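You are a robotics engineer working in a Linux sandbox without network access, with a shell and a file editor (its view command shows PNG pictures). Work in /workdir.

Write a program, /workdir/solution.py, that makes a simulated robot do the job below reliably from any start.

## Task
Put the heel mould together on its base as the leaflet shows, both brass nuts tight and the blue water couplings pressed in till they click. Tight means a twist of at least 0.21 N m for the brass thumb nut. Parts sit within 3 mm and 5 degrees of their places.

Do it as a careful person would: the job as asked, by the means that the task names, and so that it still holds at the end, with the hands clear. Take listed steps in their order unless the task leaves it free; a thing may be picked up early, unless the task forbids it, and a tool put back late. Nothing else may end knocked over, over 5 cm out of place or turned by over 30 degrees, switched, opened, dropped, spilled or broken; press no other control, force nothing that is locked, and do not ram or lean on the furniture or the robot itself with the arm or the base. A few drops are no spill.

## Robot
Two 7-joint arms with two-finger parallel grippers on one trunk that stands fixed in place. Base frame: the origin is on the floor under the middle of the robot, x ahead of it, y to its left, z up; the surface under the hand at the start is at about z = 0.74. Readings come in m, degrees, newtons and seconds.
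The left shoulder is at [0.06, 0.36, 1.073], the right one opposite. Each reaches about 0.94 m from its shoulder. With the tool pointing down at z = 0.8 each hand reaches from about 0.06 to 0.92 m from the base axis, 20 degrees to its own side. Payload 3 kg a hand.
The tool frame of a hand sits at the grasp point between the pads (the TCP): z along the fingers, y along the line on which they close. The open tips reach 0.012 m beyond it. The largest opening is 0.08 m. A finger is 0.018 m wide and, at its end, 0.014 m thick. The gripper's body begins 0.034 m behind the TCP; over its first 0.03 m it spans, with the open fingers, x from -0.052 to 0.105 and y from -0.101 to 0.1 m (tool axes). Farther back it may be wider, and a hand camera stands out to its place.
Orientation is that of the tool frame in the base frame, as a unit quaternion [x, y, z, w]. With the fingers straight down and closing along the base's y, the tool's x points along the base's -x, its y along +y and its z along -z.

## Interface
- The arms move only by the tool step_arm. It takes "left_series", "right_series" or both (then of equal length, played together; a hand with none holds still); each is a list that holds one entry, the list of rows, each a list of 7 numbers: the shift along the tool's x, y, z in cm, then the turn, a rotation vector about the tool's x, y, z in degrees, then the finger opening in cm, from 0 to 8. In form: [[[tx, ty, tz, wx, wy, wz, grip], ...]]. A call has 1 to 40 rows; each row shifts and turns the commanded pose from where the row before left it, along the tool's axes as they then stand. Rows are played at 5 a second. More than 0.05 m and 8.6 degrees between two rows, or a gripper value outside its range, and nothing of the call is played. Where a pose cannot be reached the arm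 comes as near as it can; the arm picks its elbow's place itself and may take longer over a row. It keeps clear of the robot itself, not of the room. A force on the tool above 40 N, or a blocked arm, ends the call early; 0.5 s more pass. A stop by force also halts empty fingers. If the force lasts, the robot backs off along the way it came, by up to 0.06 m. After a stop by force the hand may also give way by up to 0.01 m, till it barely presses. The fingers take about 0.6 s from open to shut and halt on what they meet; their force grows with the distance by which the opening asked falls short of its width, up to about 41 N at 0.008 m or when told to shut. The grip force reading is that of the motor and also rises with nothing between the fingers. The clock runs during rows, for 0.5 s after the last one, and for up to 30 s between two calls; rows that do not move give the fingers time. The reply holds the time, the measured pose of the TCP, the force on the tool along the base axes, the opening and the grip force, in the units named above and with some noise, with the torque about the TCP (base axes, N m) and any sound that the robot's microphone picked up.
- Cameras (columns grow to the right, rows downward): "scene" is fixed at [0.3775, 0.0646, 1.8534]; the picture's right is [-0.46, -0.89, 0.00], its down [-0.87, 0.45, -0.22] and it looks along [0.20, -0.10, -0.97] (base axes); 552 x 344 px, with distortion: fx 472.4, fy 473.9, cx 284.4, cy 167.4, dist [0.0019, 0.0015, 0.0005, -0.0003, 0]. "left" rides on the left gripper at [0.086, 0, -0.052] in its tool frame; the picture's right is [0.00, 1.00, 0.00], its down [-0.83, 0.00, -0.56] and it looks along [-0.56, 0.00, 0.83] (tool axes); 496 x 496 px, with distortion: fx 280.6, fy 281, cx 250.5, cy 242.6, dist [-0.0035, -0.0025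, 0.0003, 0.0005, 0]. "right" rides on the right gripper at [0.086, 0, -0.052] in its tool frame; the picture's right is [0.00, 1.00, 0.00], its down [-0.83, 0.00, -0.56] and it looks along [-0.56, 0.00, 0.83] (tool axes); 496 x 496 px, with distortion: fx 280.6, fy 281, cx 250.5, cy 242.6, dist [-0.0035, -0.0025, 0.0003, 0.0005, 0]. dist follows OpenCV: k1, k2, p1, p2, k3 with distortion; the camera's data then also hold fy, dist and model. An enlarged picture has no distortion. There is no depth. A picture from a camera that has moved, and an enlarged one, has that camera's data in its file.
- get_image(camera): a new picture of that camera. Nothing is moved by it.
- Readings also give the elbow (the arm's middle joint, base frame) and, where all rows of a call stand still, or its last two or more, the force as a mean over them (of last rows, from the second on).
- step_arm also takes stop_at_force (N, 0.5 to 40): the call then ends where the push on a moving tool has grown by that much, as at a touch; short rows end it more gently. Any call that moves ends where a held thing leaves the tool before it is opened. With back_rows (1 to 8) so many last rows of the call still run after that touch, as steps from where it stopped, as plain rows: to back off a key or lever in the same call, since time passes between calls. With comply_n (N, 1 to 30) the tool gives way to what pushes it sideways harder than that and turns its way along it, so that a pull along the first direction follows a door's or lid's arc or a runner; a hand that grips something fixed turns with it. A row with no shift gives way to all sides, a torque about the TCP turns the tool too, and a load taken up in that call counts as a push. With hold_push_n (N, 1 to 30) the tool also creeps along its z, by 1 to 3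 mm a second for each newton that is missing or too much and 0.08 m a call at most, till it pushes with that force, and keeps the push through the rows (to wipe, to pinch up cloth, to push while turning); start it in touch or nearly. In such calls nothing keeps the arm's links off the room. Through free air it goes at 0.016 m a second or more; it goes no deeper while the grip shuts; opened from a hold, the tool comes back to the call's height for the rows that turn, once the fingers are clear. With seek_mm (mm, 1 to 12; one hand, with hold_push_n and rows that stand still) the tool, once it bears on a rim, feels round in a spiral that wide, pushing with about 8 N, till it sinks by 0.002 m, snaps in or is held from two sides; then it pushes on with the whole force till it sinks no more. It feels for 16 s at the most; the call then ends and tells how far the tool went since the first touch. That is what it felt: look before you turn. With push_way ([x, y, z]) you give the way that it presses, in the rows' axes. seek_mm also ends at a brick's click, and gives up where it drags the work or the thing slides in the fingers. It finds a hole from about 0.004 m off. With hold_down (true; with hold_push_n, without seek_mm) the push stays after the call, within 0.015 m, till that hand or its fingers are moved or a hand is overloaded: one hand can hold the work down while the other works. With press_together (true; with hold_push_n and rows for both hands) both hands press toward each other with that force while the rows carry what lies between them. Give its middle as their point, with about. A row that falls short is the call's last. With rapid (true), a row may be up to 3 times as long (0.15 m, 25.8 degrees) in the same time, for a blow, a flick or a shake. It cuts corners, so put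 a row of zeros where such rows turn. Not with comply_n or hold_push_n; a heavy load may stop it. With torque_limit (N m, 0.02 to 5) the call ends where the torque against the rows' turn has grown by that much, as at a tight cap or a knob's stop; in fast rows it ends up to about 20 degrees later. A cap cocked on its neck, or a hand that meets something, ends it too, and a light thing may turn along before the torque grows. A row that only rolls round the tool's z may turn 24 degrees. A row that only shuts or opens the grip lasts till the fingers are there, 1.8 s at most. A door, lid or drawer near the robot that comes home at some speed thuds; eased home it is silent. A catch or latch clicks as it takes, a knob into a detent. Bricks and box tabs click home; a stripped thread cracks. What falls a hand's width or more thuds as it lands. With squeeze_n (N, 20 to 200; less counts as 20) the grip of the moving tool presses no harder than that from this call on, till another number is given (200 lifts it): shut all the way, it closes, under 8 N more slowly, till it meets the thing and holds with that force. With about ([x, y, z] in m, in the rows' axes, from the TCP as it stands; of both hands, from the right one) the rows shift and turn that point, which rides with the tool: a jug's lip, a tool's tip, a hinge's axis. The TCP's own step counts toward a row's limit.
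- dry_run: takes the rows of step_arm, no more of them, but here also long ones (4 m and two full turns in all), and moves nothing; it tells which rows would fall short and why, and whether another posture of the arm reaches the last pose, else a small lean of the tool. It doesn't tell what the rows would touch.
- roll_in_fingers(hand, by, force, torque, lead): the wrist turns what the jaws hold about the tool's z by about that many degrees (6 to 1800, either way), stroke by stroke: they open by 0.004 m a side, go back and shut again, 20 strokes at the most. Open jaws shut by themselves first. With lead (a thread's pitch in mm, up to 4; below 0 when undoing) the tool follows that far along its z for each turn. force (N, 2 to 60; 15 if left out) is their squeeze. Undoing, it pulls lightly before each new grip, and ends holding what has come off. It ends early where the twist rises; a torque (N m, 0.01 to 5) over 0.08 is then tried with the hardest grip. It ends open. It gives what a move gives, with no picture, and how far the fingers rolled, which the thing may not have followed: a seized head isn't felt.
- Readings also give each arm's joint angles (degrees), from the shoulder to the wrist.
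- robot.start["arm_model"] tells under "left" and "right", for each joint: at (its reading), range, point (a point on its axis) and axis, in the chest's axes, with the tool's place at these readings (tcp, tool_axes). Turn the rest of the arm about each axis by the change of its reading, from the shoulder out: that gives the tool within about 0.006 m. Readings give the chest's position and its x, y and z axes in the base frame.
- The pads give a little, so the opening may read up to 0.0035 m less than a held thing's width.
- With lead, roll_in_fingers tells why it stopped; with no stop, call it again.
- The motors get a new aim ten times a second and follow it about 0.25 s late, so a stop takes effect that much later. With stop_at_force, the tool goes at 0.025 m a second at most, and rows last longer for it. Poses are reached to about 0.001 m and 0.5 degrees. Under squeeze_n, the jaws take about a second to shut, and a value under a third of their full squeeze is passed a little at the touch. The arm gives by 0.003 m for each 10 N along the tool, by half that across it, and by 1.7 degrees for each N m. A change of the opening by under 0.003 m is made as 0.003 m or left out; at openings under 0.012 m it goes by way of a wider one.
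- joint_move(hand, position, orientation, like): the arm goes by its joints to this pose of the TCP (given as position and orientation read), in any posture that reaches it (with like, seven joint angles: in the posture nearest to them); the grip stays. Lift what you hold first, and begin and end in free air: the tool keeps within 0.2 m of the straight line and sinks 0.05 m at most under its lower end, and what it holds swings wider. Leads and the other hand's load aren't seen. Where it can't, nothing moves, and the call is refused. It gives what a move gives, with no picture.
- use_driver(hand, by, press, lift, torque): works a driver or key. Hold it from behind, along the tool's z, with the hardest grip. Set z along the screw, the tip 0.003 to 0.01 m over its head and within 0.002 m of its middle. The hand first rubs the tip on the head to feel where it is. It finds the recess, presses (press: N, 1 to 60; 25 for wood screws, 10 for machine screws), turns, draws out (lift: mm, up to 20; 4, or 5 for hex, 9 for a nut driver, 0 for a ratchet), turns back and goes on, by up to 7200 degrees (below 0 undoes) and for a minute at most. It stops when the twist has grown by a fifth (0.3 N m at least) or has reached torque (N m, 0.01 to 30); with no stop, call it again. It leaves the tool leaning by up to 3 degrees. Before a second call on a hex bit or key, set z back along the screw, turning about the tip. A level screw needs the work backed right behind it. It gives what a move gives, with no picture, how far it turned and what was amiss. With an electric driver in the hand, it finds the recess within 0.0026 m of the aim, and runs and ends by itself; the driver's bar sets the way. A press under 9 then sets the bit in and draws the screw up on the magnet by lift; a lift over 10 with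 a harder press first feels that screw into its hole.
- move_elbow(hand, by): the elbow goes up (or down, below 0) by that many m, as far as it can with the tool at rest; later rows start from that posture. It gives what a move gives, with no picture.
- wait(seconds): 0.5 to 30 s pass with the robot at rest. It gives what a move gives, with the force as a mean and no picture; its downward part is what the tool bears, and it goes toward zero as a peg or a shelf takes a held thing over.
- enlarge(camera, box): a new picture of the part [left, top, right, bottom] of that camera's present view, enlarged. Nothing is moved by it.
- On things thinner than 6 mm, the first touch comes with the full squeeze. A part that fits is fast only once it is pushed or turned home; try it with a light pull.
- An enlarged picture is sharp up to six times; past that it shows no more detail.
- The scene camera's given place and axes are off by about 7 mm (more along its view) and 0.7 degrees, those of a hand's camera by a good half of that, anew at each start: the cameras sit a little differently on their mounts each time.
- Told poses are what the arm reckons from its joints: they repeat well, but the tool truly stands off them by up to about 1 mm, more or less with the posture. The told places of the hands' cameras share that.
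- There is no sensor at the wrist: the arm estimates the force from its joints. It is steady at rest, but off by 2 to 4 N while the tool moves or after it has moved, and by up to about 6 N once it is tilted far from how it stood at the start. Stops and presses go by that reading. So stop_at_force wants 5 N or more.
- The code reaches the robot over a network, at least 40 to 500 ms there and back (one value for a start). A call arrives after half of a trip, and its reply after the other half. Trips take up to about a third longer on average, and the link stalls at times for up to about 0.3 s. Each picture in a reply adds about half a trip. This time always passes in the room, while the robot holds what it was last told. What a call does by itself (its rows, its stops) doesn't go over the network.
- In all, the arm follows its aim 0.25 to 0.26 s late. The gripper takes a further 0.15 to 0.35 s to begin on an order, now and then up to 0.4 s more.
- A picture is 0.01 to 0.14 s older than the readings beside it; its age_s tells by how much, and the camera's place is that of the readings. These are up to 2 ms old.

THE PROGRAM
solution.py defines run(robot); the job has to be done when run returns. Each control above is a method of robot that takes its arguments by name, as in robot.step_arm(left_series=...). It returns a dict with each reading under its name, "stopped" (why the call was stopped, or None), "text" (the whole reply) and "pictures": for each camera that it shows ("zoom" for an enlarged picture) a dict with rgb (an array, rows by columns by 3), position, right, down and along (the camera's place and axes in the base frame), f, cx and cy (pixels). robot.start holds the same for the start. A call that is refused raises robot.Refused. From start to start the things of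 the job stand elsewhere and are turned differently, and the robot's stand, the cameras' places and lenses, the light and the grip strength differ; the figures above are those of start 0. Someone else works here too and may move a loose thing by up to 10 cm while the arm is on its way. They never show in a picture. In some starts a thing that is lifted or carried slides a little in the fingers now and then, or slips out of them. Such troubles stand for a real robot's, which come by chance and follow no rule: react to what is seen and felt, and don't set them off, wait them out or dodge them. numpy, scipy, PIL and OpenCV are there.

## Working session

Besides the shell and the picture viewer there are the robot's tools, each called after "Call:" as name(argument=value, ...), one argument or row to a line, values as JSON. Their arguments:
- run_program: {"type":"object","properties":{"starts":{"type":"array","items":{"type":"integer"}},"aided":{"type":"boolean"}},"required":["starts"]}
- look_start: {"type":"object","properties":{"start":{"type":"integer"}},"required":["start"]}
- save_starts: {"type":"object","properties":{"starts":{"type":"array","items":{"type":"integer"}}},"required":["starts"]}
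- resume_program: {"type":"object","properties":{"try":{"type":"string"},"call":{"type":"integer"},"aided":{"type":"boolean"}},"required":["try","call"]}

Start 0 reads:
clock: 0.0
left_position: [0.5269, 0.2822, 1.0898]
left_orientation: [-0.001, 1.0, 0.0, -0.001]
left_ft_force: [0.0, 0.0, 0.0]
left_moment: [0.0, 0.0, 0.0]
left_gripper_width: 0.08
left_gripper_force: 0.0
left_joint angles: [2.9, -13.6, 6.2, 130.8, 1.7, 62.8, 8.2]
left_elbow: [0.065, 0.3511, 1.399]
right_position: [0.6144, -0.2214, 1.0689]
right_orientation: [0.0, 1.0, 0.0, -0.001]
right_ft_force: [0.0, 0.0, 0.0]
right_moment: [0.0, 0.0, 0.0]
right_gripper_width: 0.08
right_gripper_force: 0.1
right_joint angles: [9.5, 4.2, 4.7, 113.6, -0.4, 62.2, 14.3]
right_elbow: [0.163, -0.336, 1.3821]
chest position: [0.0001, 0.0, 1.0729]
chest axes: [[1.0, 0.0, 0.0], [0.0, 1.0, 0.0], [0.0, 0.0, 1.0]]
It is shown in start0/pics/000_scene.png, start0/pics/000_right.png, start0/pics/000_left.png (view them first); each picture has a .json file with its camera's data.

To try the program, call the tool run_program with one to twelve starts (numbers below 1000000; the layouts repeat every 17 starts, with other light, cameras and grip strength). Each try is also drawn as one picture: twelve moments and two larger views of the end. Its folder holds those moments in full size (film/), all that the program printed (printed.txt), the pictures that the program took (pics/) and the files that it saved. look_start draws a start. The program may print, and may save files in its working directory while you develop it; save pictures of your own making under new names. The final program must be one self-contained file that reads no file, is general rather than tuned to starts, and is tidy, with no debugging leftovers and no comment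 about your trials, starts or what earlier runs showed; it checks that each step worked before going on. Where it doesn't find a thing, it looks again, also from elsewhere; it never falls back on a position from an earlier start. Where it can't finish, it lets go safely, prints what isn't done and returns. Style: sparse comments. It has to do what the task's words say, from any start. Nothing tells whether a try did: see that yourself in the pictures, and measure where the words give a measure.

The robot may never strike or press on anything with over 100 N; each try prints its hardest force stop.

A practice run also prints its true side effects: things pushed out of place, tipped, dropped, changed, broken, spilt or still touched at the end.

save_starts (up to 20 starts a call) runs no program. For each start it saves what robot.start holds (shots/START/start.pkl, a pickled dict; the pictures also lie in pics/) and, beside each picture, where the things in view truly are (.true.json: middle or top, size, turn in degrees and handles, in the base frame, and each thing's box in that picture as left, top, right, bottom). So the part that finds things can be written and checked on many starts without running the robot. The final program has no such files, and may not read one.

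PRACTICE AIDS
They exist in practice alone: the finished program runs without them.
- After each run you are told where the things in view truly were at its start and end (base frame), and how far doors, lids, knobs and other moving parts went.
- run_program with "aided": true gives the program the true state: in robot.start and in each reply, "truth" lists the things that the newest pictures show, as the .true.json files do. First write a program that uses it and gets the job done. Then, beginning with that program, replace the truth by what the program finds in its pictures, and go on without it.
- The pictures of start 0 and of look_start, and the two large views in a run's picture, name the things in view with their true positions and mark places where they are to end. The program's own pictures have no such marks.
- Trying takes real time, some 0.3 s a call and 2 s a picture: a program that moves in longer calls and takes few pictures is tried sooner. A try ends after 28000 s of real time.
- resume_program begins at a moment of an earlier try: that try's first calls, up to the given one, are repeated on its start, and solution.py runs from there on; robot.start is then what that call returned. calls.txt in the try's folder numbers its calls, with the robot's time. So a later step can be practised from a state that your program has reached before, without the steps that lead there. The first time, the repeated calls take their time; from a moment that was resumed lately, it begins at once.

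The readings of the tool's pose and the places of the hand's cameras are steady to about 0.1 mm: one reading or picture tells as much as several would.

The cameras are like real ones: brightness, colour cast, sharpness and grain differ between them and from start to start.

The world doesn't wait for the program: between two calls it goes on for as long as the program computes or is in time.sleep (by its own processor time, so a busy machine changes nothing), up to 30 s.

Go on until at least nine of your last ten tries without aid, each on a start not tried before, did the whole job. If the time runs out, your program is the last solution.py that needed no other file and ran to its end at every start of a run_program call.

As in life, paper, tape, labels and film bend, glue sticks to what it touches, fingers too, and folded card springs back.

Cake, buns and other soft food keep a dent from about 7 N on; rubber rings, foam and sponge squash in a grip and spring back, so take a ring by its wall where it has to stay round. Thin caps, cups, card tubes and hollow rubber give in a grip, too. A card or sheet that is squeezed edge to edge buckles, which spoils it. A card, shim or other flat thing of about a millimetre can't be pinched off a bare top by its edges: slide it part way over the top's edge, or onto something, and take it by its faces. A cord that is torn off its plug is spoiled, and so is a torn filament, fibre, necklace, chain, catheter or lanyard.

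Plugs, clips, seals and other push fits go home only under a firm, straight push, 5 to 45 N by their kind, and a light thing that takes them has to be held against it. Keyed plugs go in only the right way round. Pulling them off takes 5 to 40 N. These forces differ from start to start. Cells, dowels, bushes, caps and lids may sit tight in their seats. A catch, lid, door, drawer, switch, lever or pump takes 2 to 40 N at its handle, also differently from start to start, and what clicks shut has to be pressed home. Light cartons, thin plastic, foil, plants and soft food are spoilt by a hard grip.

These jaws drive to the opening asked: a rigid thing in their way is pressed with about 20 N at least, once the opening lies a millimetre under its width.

```bash
cd /workdir; ls -laR . | head -50; cat start0/pics/*.json
```

```text
.:
total 16
drwxr-xr-x  4 agent agent 4096 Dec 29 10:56 .
drwxr-xr-x 22 root  root  4096 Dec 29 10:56 ..
drwxr-xr-x  2 agent agent 4096 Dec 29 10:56 pics
drwxr-xr-x  3 agent agent 4096 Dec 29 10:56 start0

./pics:
total 8
drwxr-xr-x 2 agent agent 4096 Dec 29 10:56 .
drwxr-xr-x 4 agent agent 4096 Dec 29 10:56 ..

./start0:
total 12
drwxr-xr-x 3 agent agent 4096 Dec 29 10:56 .
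drwxr-xr-x 4 agent agent 4096 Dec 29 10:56 ..
drwxr-xr-x 2 agent agent 4096 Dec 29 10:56 pics

./start0/pics:
total 952
drwxr-xr-x 2 agent agent   4096 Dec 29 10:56 .
drwxr-xr-x 3 agent agent   4096 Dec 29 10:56 ..
-rw-r--r-- 1 agent agent    274 Jan  1  1970 000_left.json
-rw-r--r-- 1 agent agent 299537 Jan  1  1970 000_left.png
-rw-r--r-- 1 agent agent    274 Jan  1  1970 000_right.json
-rw-r--r-- 1 agent agent 320702 Jan  1  1970 000_right.png
-rw-r--r-- 1 agent agent    276 Jan  1  1970 000_scene.json
-rw-r--r-- 1 agent agent 327313 Jan  1  1970 000_scene.png
{"position": [0.4408, 0.2822, 1.1421], "right": [-0.0026, 1.0, -0.0002], "down": [0.8267, 0.0022, 0.5626], "along": [0.5626, 0.0014, -0.8267], "f": 280.6, "cx": 250.5, "cy": 242.6, "fy": 281.0, "dist": [-0.0035, -0.0025, 0.0003, 0.0005, 0], "model": "radial", "age_s": 0.11}{"position": [0.5282, -0.2205, 1.1207], "right": [-0.0015, 1.0, 0.0001], "down": [0.8268, 0.0012, 0.5626], "along": [0.5626, 0.001, -0.8268], "f": 280.6, "cx": 250.5, "cy": 242.6, "fy": 281.0, "dist": [-0.0035, -0.0025, 0.0003, 0.0005, 0], "model": "radial", "age_s": 0.097}{"position": [0.3775, 0.0646, 1.8534], "right": [-0.4603, -0.8878, 0.0], "down": [-0.8656, 0.4488, -0.2222], "along": [0.1973, -0.1023, -0.975], "f": 472.4, "cx": 284.4, "cy": 167.4, "fy": 473.9, "dist": [0.0019, 0.0015, 0.0005, -0.0003, 0], "model": "radial", "age_s": 0.086}
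```

View /workdir/start0/pics/000_scene.png

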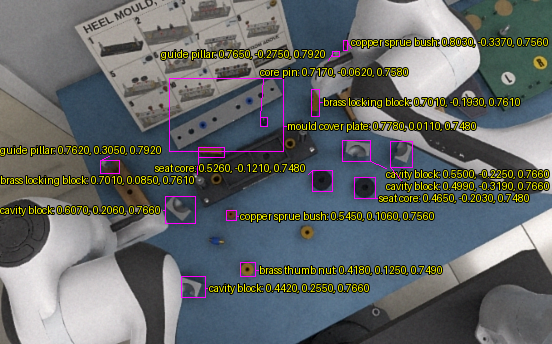

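View /workdir/start0/pics/000_right.png

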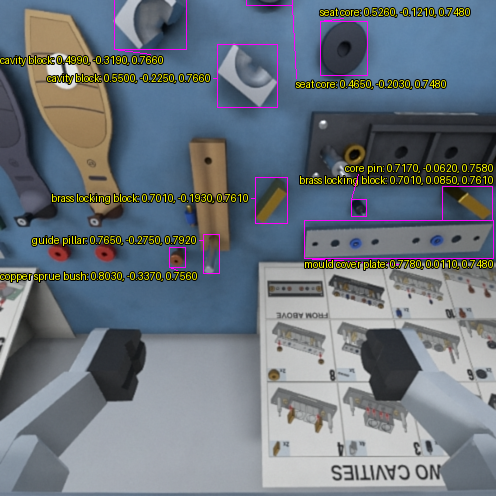

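View /workdir/start0/pics/000_left.png

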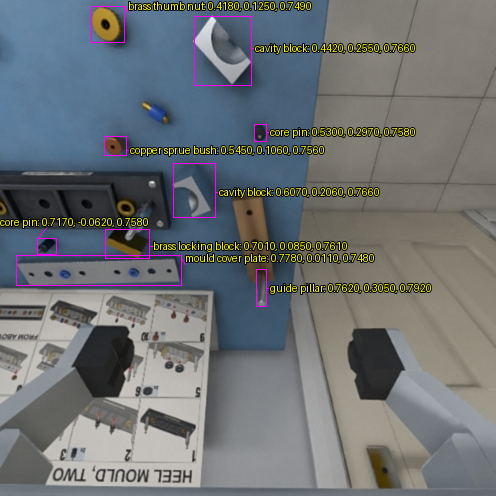

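Call:
save_starts(
  starts=[0,1,2,3,4,5,6,7,8,9,10,11,12,13,14,15,16],
)

```text
shots/0: start.pkl, pics/000_scene.true.json, pics/000_right.true.json, pics/000_left.true.json
shots/1: start.pkl, pics/000_scene.true.json, pics/000_right.true.json, pics/000_left.true.json
shots/2: start.pkl, pics/000_scene.true.json, pics/000_right.true.json, pics/000_left.true.json
shots/3: start.pkl, pics/000_scene.true.json, pics/000_right.true.json, pics/000_left.true.json
shots/4: start.pkl, pics/000_scene.true.json, pics/000_right.true.json, pics/000_left.true.json
shots/5: start.pkl, pics/000_scene.true.json, pics/000_right.true.json, pics/000_left.true.json
shots/6: start.pkl, pics/000_scene.true.json, pics/000_right.true.json, pics/000_left.true.json
shots/7: start.pkl, pics/000_scene.true.json, pics/000_right.true.json, pics/000_left.true.json
shots/8: start.pkl, pics/000_scene.true.json, pics/000_right.true.json, pics/000_left.true.json
shots/9: start.pkl, pics/000_scene.true.json, pics/000_right.true.json, pics/000_left.true.json
shots/10: start.pkl, pics/000_scene.true.json, pics/000_right.true.json, pics/000_left.true.json
shots/11: start.pkl, pics/000_scene.true.json, pics/000_right.true.json, pics/000_left.true.json
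shots/12: start.pkl, pics/000_scene.true.json, pics/000_right.true.json, pics/000_left.true.json
shots/13: start.pkl, pics/000_scene.true.json, pics/000_right.true.json, pics/000_left.true.json
shots/14: start.pkl, pics/000_scene.true.json, pics/000_right.true.json, pics/000_left.true.json
shots/15: start.pkl, pics/000_scene.true.json, pics/000_right.true.json, pics/000_left.true.json
shots/16: start.pkl, pics/000_scene.true.json, pics/000_right.true.json, pics/000_left.true.json
```

Call:
look_start(
  start=1,
)

```text
clock: 0.0
left_position: [0.5197, 0.2954, 1.0953]
left_orientation: [0.0, 1.0, -0.001, 0.0]
left_ft_force: [0.0, 0.0, 0.0]
left_moment: [0.0, 0.0, 0.0]
left_gripper_width: 0.0799
left_gripper_force: 0.1
left_joint angles: [2.7, -15.4, 4.9, 131.8, 1.5, 63.6, 6.8]
left_elbow: [0.0551, 0.3531, 1.399]
right_position: [0.5452, -0.1976, 1.0936]
right_orientation: [0.0, 1.0, 0.0, 0.0]
right_ft_force: [0.0, 0.0, 0.0]
right_moment: [0.0, 0.0, 0.0]
right_gripper_width: 0.0799
right_gripper_force: 0.2
right_joint angles: [12.2, -7.1, 6.1, 123.4, 0.8, 63.7, 17.9]
right_elbow: [0.099, -0.3428, 1.3968]
chest position: [0.0002, 0.0001, 1.0731]
chest axes: [[1.0, 0.0, 0.0], [0.0, 1.0, 0.0], [0.0, 0.0, 1.0]]
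pictures: runs/002_start1/pics/000_scene.png, runs/002_start1/pics/000_right.png, runs/002_start1/pics/000_left.png
```

```bash
cd /workdir; ls -R shots/0 runs; nproc; free -g; python3 -c "
import json
for c in ['scene','left','right']:
    d=json.load(open(f'shots/0/pics/000_{c}.true.json'))
    print(c, type(d))
    if isinstance(d,dict):
        for k,v in d.items():
            if isinstance(v,list):
                print(k)
                for x in v: print('  ',x)
            else: print(k,v)
    else:
        for x in d: print('  ',x)
"; python3 -c "
import pickle
d=pickle.load(open('/workdir/shots/0/start.pkl','rb'))
for k,v in d.items():
    if k!='pictures': print(k,v)
print({k:list(v.keys()) for k,v in d['pictures'].items()})
"; pip list 2>/dev/null
```

```text
runs:
002_start1

runs/002_start1:
pics

runs/002_start1/pics:
000_left.json
000_left.png
000_right.json
000_right.png
000_scene.json
000_scene.png

shots/0:
pics
start.pkl

shots/0/pics:
000_left.json
000_left.png
000_left.true.json
000_right.json
000_right.png
000_right.true.json
000_scene.json
000_scene.png
000_scene.true.json
2
               total        used        free      shared  buff/cache   available
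Mem:               3           0           3           0           0           3
Swap:              0           0           0
scene <class 'dict'>
time_s 0.0
things
   {'name': 'mould cover plate', 'centre': [0.778, 0.011, 0.748], 'size': [0.286, 0.052, 0.016], 'yaw': -87.0, 'tilt': 0, 'foot_top_z': [0.74, 0.756], 'box': [169, 78, 283, 151]}
   {'name': 'core pin', 'centre': [0.53, 0.297, 0.758], 'size': [0.016, 0.016, 0.036], 'yaw': -72.0, 'tilt': 0, 'foot_top_z': [0.74, 0.776]}
   {'name': 'cavity block', 'centre': [0.442, 0.255, 0.766], 'size': [0.029, 0.054, 0.052], 'yaw': -45.0, 'tilt': 0, 'foot_top_z': [0.74, 0.792], 'box': [181, 276, 205, 297]}
   {'name': 'cavity block', 'centre': [0.607, 0.206, 0.766], 'size': [0.029, 0.054, 0.052], 'yaw': 114.0, 'tilt': 0, 'foot_top_z': [0.74, 0.792], 'box': [165, 196, 195, 223]}
   {'name': 'brass locking block', 'centre': [0.701, 0.085, 0.761], 'size': [0.014, 0.054, 0.042], 'yaw': 149.0, 'tilt': 0, 'foot_top_z': [0.74, 0.782], 'box': [198, 147, 224, 157]}
   {'name': 'seat core', 'centre': [0.526, -0.121, 0.748], 'size': [0.048, 0.048, 0.016], 'yaw': -84.0, 'tilt': 0, 'foot_top_z': [0.74, 0.757], 'box': [312, 170, 332, 191]}
   {'name': 'guide pillar', 'centre': [0.762, 0.305, 0.792], 'size': [0.014, 0.014, 0.096], 'yaw': -80.0, 'tilt': 0, 'foot_top_z': [0.744, 0.84], 'box': [100, 160, 119, 173]}
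   {'name': 'copper sprue bush', 'centre': [0.545, 0.106, 0.756], 'size': [0.022, 0.022, 0.033], 'yaw': 67.0, 'tilt': 0, 'foot_top_z': [0.74, 0.773], 'box': [226, 210, 236, 220]}
   {'name': 'core pin', 'centre': [0.717, -0.062, 0.758], 'size': [0.016, 0.016, 0.036], 'yaw': -55.0, 'tilt': 0, 'foot_top_z': [0.74, 0.776], 'box': [260, 117, 267, 126]}
   {'name': 'cavity block', 'centre': [0.55, -0.225, 0.766], 'size': [0.029, 0.054, 0.052], 'yaw': -36.0, 'tilt': 0, 'foot_top_z': [0.74, 0.792], 'box': [342, 140, 370, 161]}
   {'name': 'cavity block', 'centre': [0.499, -0.319, 0.766], 'size': [0.029, 0.054, 0.052], 'yaw': -139.0, 'tilt': 0, 'foot_top_z': [0.74, 0.792], 'box': [390, 141, 412, 167]}
   {'name': 'brass locking block', 'centre': [0.701, -0.193, 0.761], 'size': [0.014, 0.054, 0.042], 'yaw': 58.0, 'tilt': 0, 'foot_top_z': [0.74, 0.782], 'box': [311, 89, 319, 116]}
   {'name': 'seat core', 'centre': [0.465, -0.203, 0.748], 'size': [0.048, 0.048, 0.016], 'yaw': 34.0, 'tilt': 0, 'foot_top_z': [0.74, 0.757], 'box': [354, 177, 375, 198]}
   {'name': 'guide pillar', 'centre': [0.765, -0.275, 0.792], 'size': [0.014, 0.014, 0.096], 'yaw': -90.0, 'tilt': 0, 'foot_top_z': [0.744, 0.84], 'box': [332, 51, 339, 56]}
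   {'name': 'copper sprue bush', 'centre': [0.803, -0.337, 0.756], 'size': [0.022, 0.022, 0.033], 'yaw': 126.0, 'tilt': 0, 'foot_top_z': [0.74, 0.773], 'box': [343, 40, 347, 50]}
   {'name': 'brass thumb nut', 'centre': [0.418, 0.125, 0.749], 'size': [0.03, 0.03, 0.019], 'yaw': -39.0, 'tilt': 0, 'foot_top_z': [0.74, 0.759], 'box': [240, 262, 255, 276]}
left <class 'dict'>
time_s 0.0
things
   {'name': 'mould cover plate', 'centre': [0.778, 0.011, 0.748], 'size': [0.286, 0.052, 0.016], 'yaw': -87.0, 'tilt': 0, 'foot_top_z': [0.74, 0.756], 'box': [16, 255, 181, 285]}
   {'name': 'core pin', 'centre': [0.53, 0.297, 0.758], 'size': [0.016, 0.016, 0.036], 'yaw': -72.0, 'tilt': 0, 'foot_top_z': [0.74, 0.776], 'box': [254, 124, 266, 141]}
   {'name': 'cavity block', 'centre': [0.442, 0.255, 0.766], 'size': [0.029, 0.054, 0.052], 'yaw': -45.0, 'tilt': 0, 'foot_top_z': [0.74, 0.792], 'box': [194, 16, 251, 85]}
   {'name': 'cavity block', 'centre': [0.607, 0.206, 0.766], 'size': [0.029, 0.054, 0.052], 'yaw': 114.0, 'tilt': 0, 'foot_top_z': [0.74, 0.792], 'box': [173, 163, 215, 217]}
   {'name': 'brass locking block', 'centre': [0.701, 0.085, 0.761], 'size': [0.014, 0.054, 0.042], 'yaw': 149.0, 'tilt': 0, 'foot_top_z': [0.74, 0.782], 'box': [105, 229, 149, 258]}
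   {'name': 'seat core', 'centre': [0.526, -0.121, 0.748], 'size': [0.048, 0.048, 0.016], 'yaw': -84.0, 'tilt': 0, 'foot_top_z': [0.74, 0.757]}
   {'name': 'guide pillar', 'centre': [0.762, 0.305, 0.792], 'size': [0.014, 0.014, 0.096], 'yaw': -80.0, 'tilt': 0, 'foot_top_z': [0.744, 0.84], 'box': [256, 269, 266, 306]}
   {'name': 'copper sprue bush', 'centre': [0.545, 0.106, 0.756], 'size': [0.022, 0.022, 0.033], 'yaw': 67.0, 'tilt': 0, 'foot_top_z': [0.74, 0.773], 'box': [104, 136, 126, 155]}
   {'name': 'core pin', 'centre': [0.717, -0.062, 0.758], 'size': [0.016, 0.016, 0.036], 'yaw': -55.0, 'tilt': 0, 'foot_top_z': [0.74, 0.776], 'box': [37, 238, 56, 254]}
   {'name': 'cavity block', 'centre': [0.55, -0.225, 0.766], 'size': [0.029, 0.054, 0.052], 'yaw': -36.0, 'tilt': 0, 'foot_top_z': [0.74, 0.792]}
   {'name': 'cavity block', 'centre': [0.499, -0.319, 0.766], 'size': [0.029, 0.054, 0.052], 'yaw': -139.0, 'tilt': 0, 'foot_top_z': [0.74, 0.792]}
   {'name': 'brass locking block', 'centre': [0.701, -0.193, 0.761], 'size': [0.014, 0.054, 0.042], 'yaw': 58.0, 'tilt': 0, 'foot_top_z': [0.74, 0.782]}
   {'name': 'seat core', 'centre': [0.465, -0.203, 0.748], 'size': [0.048, 0.048, 0.016], 'yaw': 34.0, 'tilt': 0, 'foot_top_z': [0.74, 0.757]}
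   {'name': 'guide pillar', 'centre': [0.765, -0.275, 0.792], 'size': [0.014, 0.014, 0.096], 'yaw': -90.0, 'tilt': 0, 'foot_top_z': [0.744, 0.84]}
   {'name': 'copper sprue bush', 'centre': [0.803, -0.337, 0.756], 'size': [0.022, 0.022, 0.033], 'yaw': 126.0, 'tilt': 0, 'foot_top_z': [0.74, 0.773]}
   {'name': 'brass thumb nut', 'centre': [0.418, 0.125, 0.749], 'size': [0.03, 0.03, 0.019], 'yaw': -39.0, 'tilt': 0, 'foot_top_z': [0.74, 0.759], 'box': [91, 6, 124, 42]}
right <class 'dict'>
time_s 0.0
things
   {'name': 'mould cover plate', 'centre': [0.778, 0.011, 0.748], 'size': [0.286, 0.052, 0.016], 'yaw': -87.0, 'tilt': 0, 'foot_top_z': [0.74, 0.756], 'box': [304, 220, 493, 258]}
   {'name': 'core pin', 'centre': [0.53, 0.297, 0.758], 'size': [0.016, 0.016, 0.036], 'yaw': -72.0, 'tilt': 0, 'foot_top_z': [0.74, 0.776]}
   {'name': 'cavity block', 'centre': [0.442, 0.255, 0.766], 'size': [0.029, 0.054, 0.052], 'yaw': -45.0, 'tilt': 0, 'foot_top_z': [0.74, 0.792]}
   {'name': 'cavity block', 'centre': [0.607, 0.206, 0.766], 'size': [0.029, 0.054, 0.052], 'yaw': 114.0, 'tilt': 0, 'foot_top_z': [0.74, 0.792]}
   {'name': 'brass locking block', 'centre': [0.701, 0.085, 0.761], 'size': [0.014, 0.054, 0.042], 'yaw': 149.0, 'tilt': 0, 'foot_top_z': [0.74, 0.782], 'box': [442, 186, 492, 220]}
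   {'name': 'seat core', 'centre': [0.526, -0.121, 0.748], 'size': [0.048, 0.048, 0.016], 'yaw': -84.0, 'tilt': 0, 'foot_top_z': [0.74, 0.757], 'box': [320, 21, 367, 75]}
   {'name': 'guide pillar', 'centre': [0.762, 0.305, 0.792], 'size': [0.014, 0.014, 0.096], 'yaw': -80.0, 'tilt': 0, 'foot_top_z': [0.744, 0.84]}
   {'name': 'copper sprue bush', 'centre': [0.545, 0.106, 0.756], 'size': [0.022, 0.022, 0.033], 'yaw': 67.0, 'tilt': 0, 'foot_top_z': [0.74, 0.773]}
   {'name': 'core pin', 'centre': [0.717, -0.062, 0.758], 'size': [0.016, 0.016, 0.036], 'yaw': -55.0, 'tilt': 0, 'foot_top_z': [0.74, 0.776], 'box': [351, 199, 366, 216]}
   {'name': 'cavity block', 'centre': [0.55, -0.225, 0.766], 'size': [0.029, 0.054, 0.052], 'yaw': -36.0, 'tilt': 0, 'foot_top_z': [0.74, 0.792], 'box': [217, 44, 277, 107]}
   {'name': 'cavity block', 'centre': [0.499, -0.319, 0.766], 'size': [0.029, 0.054, 0.052], 'yaw': -139.0, 'tilt': 0, 'foot_top_z': [0.74, 0.792], 'box': [114, -15, 186, 49]}
   {'name': 'brass locking block', 'centre': [0.701, -0.193, 0.761], 'size': [0.014, 0.054, 0.042], 'yaw': 58.0, 'tilt': 0, 'foot_top_z': [0.74, 0.782], 'box': [255, 177, 287, 223]}
   {'name': 'seat core', 'centre': [0.465, -0.203, 0.748], 'size': [0.048, 0.048, 0.016], 'yaw': 34.0, 'tilt': 0, 'foot_top_z': [0.74, 0.757], 'box': [246, -15, 292, 5]}
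   {'name': 'guide pillar', 'centre': [0.765, -0.275, 0.792], 'size': [0.014, 0.014, 0.096], 'yaw': -90.0, 'tilt': 0, 'foot_top_z': [0.744, 0.84], 'box': [203, 234, 219, 273]}
   {'name': 'copper sprue bush', 'centre': [0.803, -0.337, 0.756], 'size': [0.022, 0.022, 0.033], 'yaw': 126.0, 'tilt': 0, 'foot_top_z': [0.74, 0.773], 'box': [169, 247, 185, 267]}
   {'name': 'brass thumb nut', 'centre': [0.418, 0.125, 0.749], 'size': [0.03, 0.03, 0.019], 'yaw': -39.0, 'tilt': 0, 'foot_top_z': [0.74, 0.759]}
stopped None
text clock: 0.0
left_position: [0.5269, 0.2822, 1.0898]
left_orientation: [-0.001, 1.0, 0.0, -0.001]
left_ft_force: [0.0, 0.0, 0.0]
left_moment: [0.0, 0.0, 0.0]
left_gripper_width: 0.08
left_gripper_force: 0.0
left_joint angles: [2.9, -13.6, 6.2, 130.8, 1.7, 62.8, 8.2]
left_elbow: [0.065, 0.3511, 1.399]
right_position: [0.6144, -0.2214, 1.0689]
right_orientation: [0.0, 1.0, 0.0, -0.001]
right_ft_force: [0.0, 0.0, 0.0]
right_moment: [0.0, 0.0, 0.0]
right_gripper_width: 0.08
right_gripper_force: 0.1
right_joint angles: [9.5, 4.2, 4.7, 113.6, -0.4, 62.2, 14.3]
right_elbow: [0.163, -0.336, 1.3821]
chest position: [0.0001, 0.0, 1.0729]
chest axes: [[1.0, 0.0, 0.0], [0.0, 1.0, 0.0], [0.0, 0.0, 1.0]]
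clock 0.0
left_position [0.5269, 0.2822, 1.0898]
left_orientation [-0.001, 1.0, 0.0, -0.001]
left_ft_force [0.0, 0.0, 0.0]
left_moment [0.0, 0.0, 0.0]
left_gripper_width 0.08
left_gripper_force 0.0
left_joint angles [2.9, -13.6, 6.2, 130.8, 1.7, 62.8, 8.2]
left_elbow [0.065, 0.3511, 1.399]
right_position [0.6144, -0.2214, 1.0689]
right_orientation [0.0, 1.0, 0.0, -0.001]
right_ft_force [0.0, 0.0, 0.0]
right_moment [0.0, 0.0, 0.0]
right_gripper_width 0.08
right_gripper_force 0.1
right_joint angles [9.5, 4.2, 4.7, 113.6, -0.4, 62.2, 14.3]
right_elbow [0.163, -0.336, 1.3821]
chest position [0.0001, 0.0, 1.0729]
chest axes [[1.0, 0.0, 0.0], [0.0, 1.0, 0.0], [0.0, 0.0, 1.0]]
arm_model {'left': {'at': [2.92, -13.58, 6.16, 130.75, 1.67, 62.83, 8.2], 'range': [[-164.0, 164.0], [-99.0, 99.0], [-164.0, 164.0], [6.0, 174.0], [-164.0, 164.0], [-33.0, 179.0], [-209.0, 119.0]], 'point': [[0.06, 0.36, 0.0], [0.06, 0.36, 0.0], [-0.0141, 0.3638, 0.3072], [0.0651, 0.3509, 0.3264], [0.4401, 0.2947, 0.224], [0.4401, 0.2947, 0.224], [0.527, 0.2822, 0.1169]], 'axis': [[0.0, 0.0, -1.0], [0.0509, 0.9987, 0.0], [0.2344, -0.012, -0.9721], [0.1549, 0.9876, 0.0252], [-0.8801, 0.1263, 0.4578], [0.1417, 0.9899, -0.0007], [0.0014, 0.0005, 1.0]], 'slides': [False, False, False, False, False, False, False], 'tcp': [0.5269, 0.2821, 0.0169], 'tool_axes': [[-1.0, -0.001, 0.0014], [-0.001, 1.0, -0.0005], [-0.0014, -0.0005, -1.0]]}, 'right': {'at': [9.47, 4.2, 4.68, 113.64, -0.38, 62.23, 14.33], 'range': [[-164.0, 164.0], [-99.0, 99.0], [-164.0, 164.0], [6.0, 174.0], [-164.0, 164.0], [-33.0, 179.0], [-209.0, 119.0]], 'point': [[0.06, -0.36, 0.0], [0.06, -0.36, 0.0], [0.0828, -0.3562, 0.3152], [0.1626, -0.3361, 0.3091], [0.5291, -0.2431, 0.2029], [0.5291, -0.2431, 0.2029], [0.6143, -0.2213, 0.0958]], 'axis':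 [[0.0, 0.0, 1.0], [-0.1646, 0.9864, 0.0], [0.0722, 0.012, 0.9973], [-0.2442, 0.9697, 0.006], [0.8569, 0.2187, -0.4667], [-0.2473, 0.969, 0.0001], [-0.001, -0.0002, -1.0]], 'slides': [False, False, False, False, False, False, False], 'tcp': [0.6142, -0.2214, -0.0042], 'tool_axes': [[-1.0, 0.0002, 0.001], [0.0002, 1.0, -0.0002], [-0.001, -0.0002, -1.0]]}}
{'scene': ['position', 'right', 'down', 'along', 'f', 'cx', 'cy', 'fy', 'dist', 'model', 'age_s', 'rgb'], 'right': ['position', 'right', 'down', 'along', 'f', 'cx', 'cy', 'fy', 'dist', 'model', 'age_s', 'rgb'], 'left': ['position', 'right', 'down', 'along', 'f', 'cx', 'cy', 'fy', 'dist', 'model', 'age_s', 'rgb']}
```

View /workdir/runs/002_start1/pics/000_scene.png

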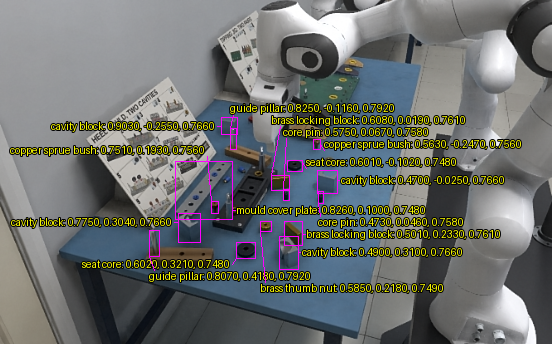

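```bash
cd /workdir; mkdir -p v; cat > mont.py <<'E'
import sys
from PIL import Image, ImageDraw
def mont(files, out, cols, scale=1.0, labels=None):
    ims=[Image.open(f).convert('RGB') if isinstance(f,str) else Image.fromarray(f) for f in files]
    ims=[i.resize((int(i.width*scale),int(i.height*scale)),Image.LANCZOS) for i in ims]
    w=max(i.width for i in ims);h=max(i.height for i in ims)
    rows=(len(ims)+cols-1)//cols
    M=Image.new('RGB',(w*cols,h*rows))
    d=ImageDraw.Draw(M)
    for k,i in enumerate(ims):
        M.paste(i,((k%cols)*w,(k//cols)*h))
        d.text(((k%cols)*w+3,(k//cols)*h+3),labels[k] if labels else (files[k][-28:] if isinstance(files[k],str) else str(k)),fill=(255,255,0))
    M.save(out)
if __name__=='__main__':
    mont(sys.argv[4:],sys.argv[1],int(sys.argv[2]),float(sys.argv[3]))
E
python3 mont.py v/a.png 3 1 shots/{0,1,2,3,4,5,6,7,8}/pics/000_scene.png
python3 mont.py v/b.png 3 1 shots/{9,10,11,12,13,14,15,16}/pics/000_scene.png
python3 -c "import cv2,scipy,numpy,sys;print(cv2.__version__,scipy.__version__,numpy.__version__,sys.version)"; python3 -c "import torch" ; python3 -c "import sklearn"; python3 -c "import mujoco"; python3 -c "import matplotlib"; which gcc g++ cc
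```

```text
4.12.0 1.16.1 2.3.5 3.13.15 (main, Aug  5 2026, 12:25:43) [GCC 15.3.0]Traceback (most recent call last):
  File "<string>", line 1, in <module>
    import torch
ModuleNotFoundError: No module named 'torch'
Traceback (most recent call last):
  File "<string>", line 1, in <module>
    import sklearn
ModuleNotFoundError: No module named 'sklearn'
Traceback (most recent call last):
  File "<string>", line 1, in <module>
    import matplotlib
ModuleNotFoundError: No module named 'matplotlib'
which: no gcc in (/usr/local/sbin:/usr/local/bin:/usr/sbin:/usr/bin:/sbin:/bin)
which: no g++ in (/usr/local/sbin:/usr/local/bin:/usr/sbin:/usr/bin:/sbin:/bin)
which: no cc in (/usr/local/sbin:/usr/local/bin:/usr/sbin:/usr/bin:/sbin:/bin)
```

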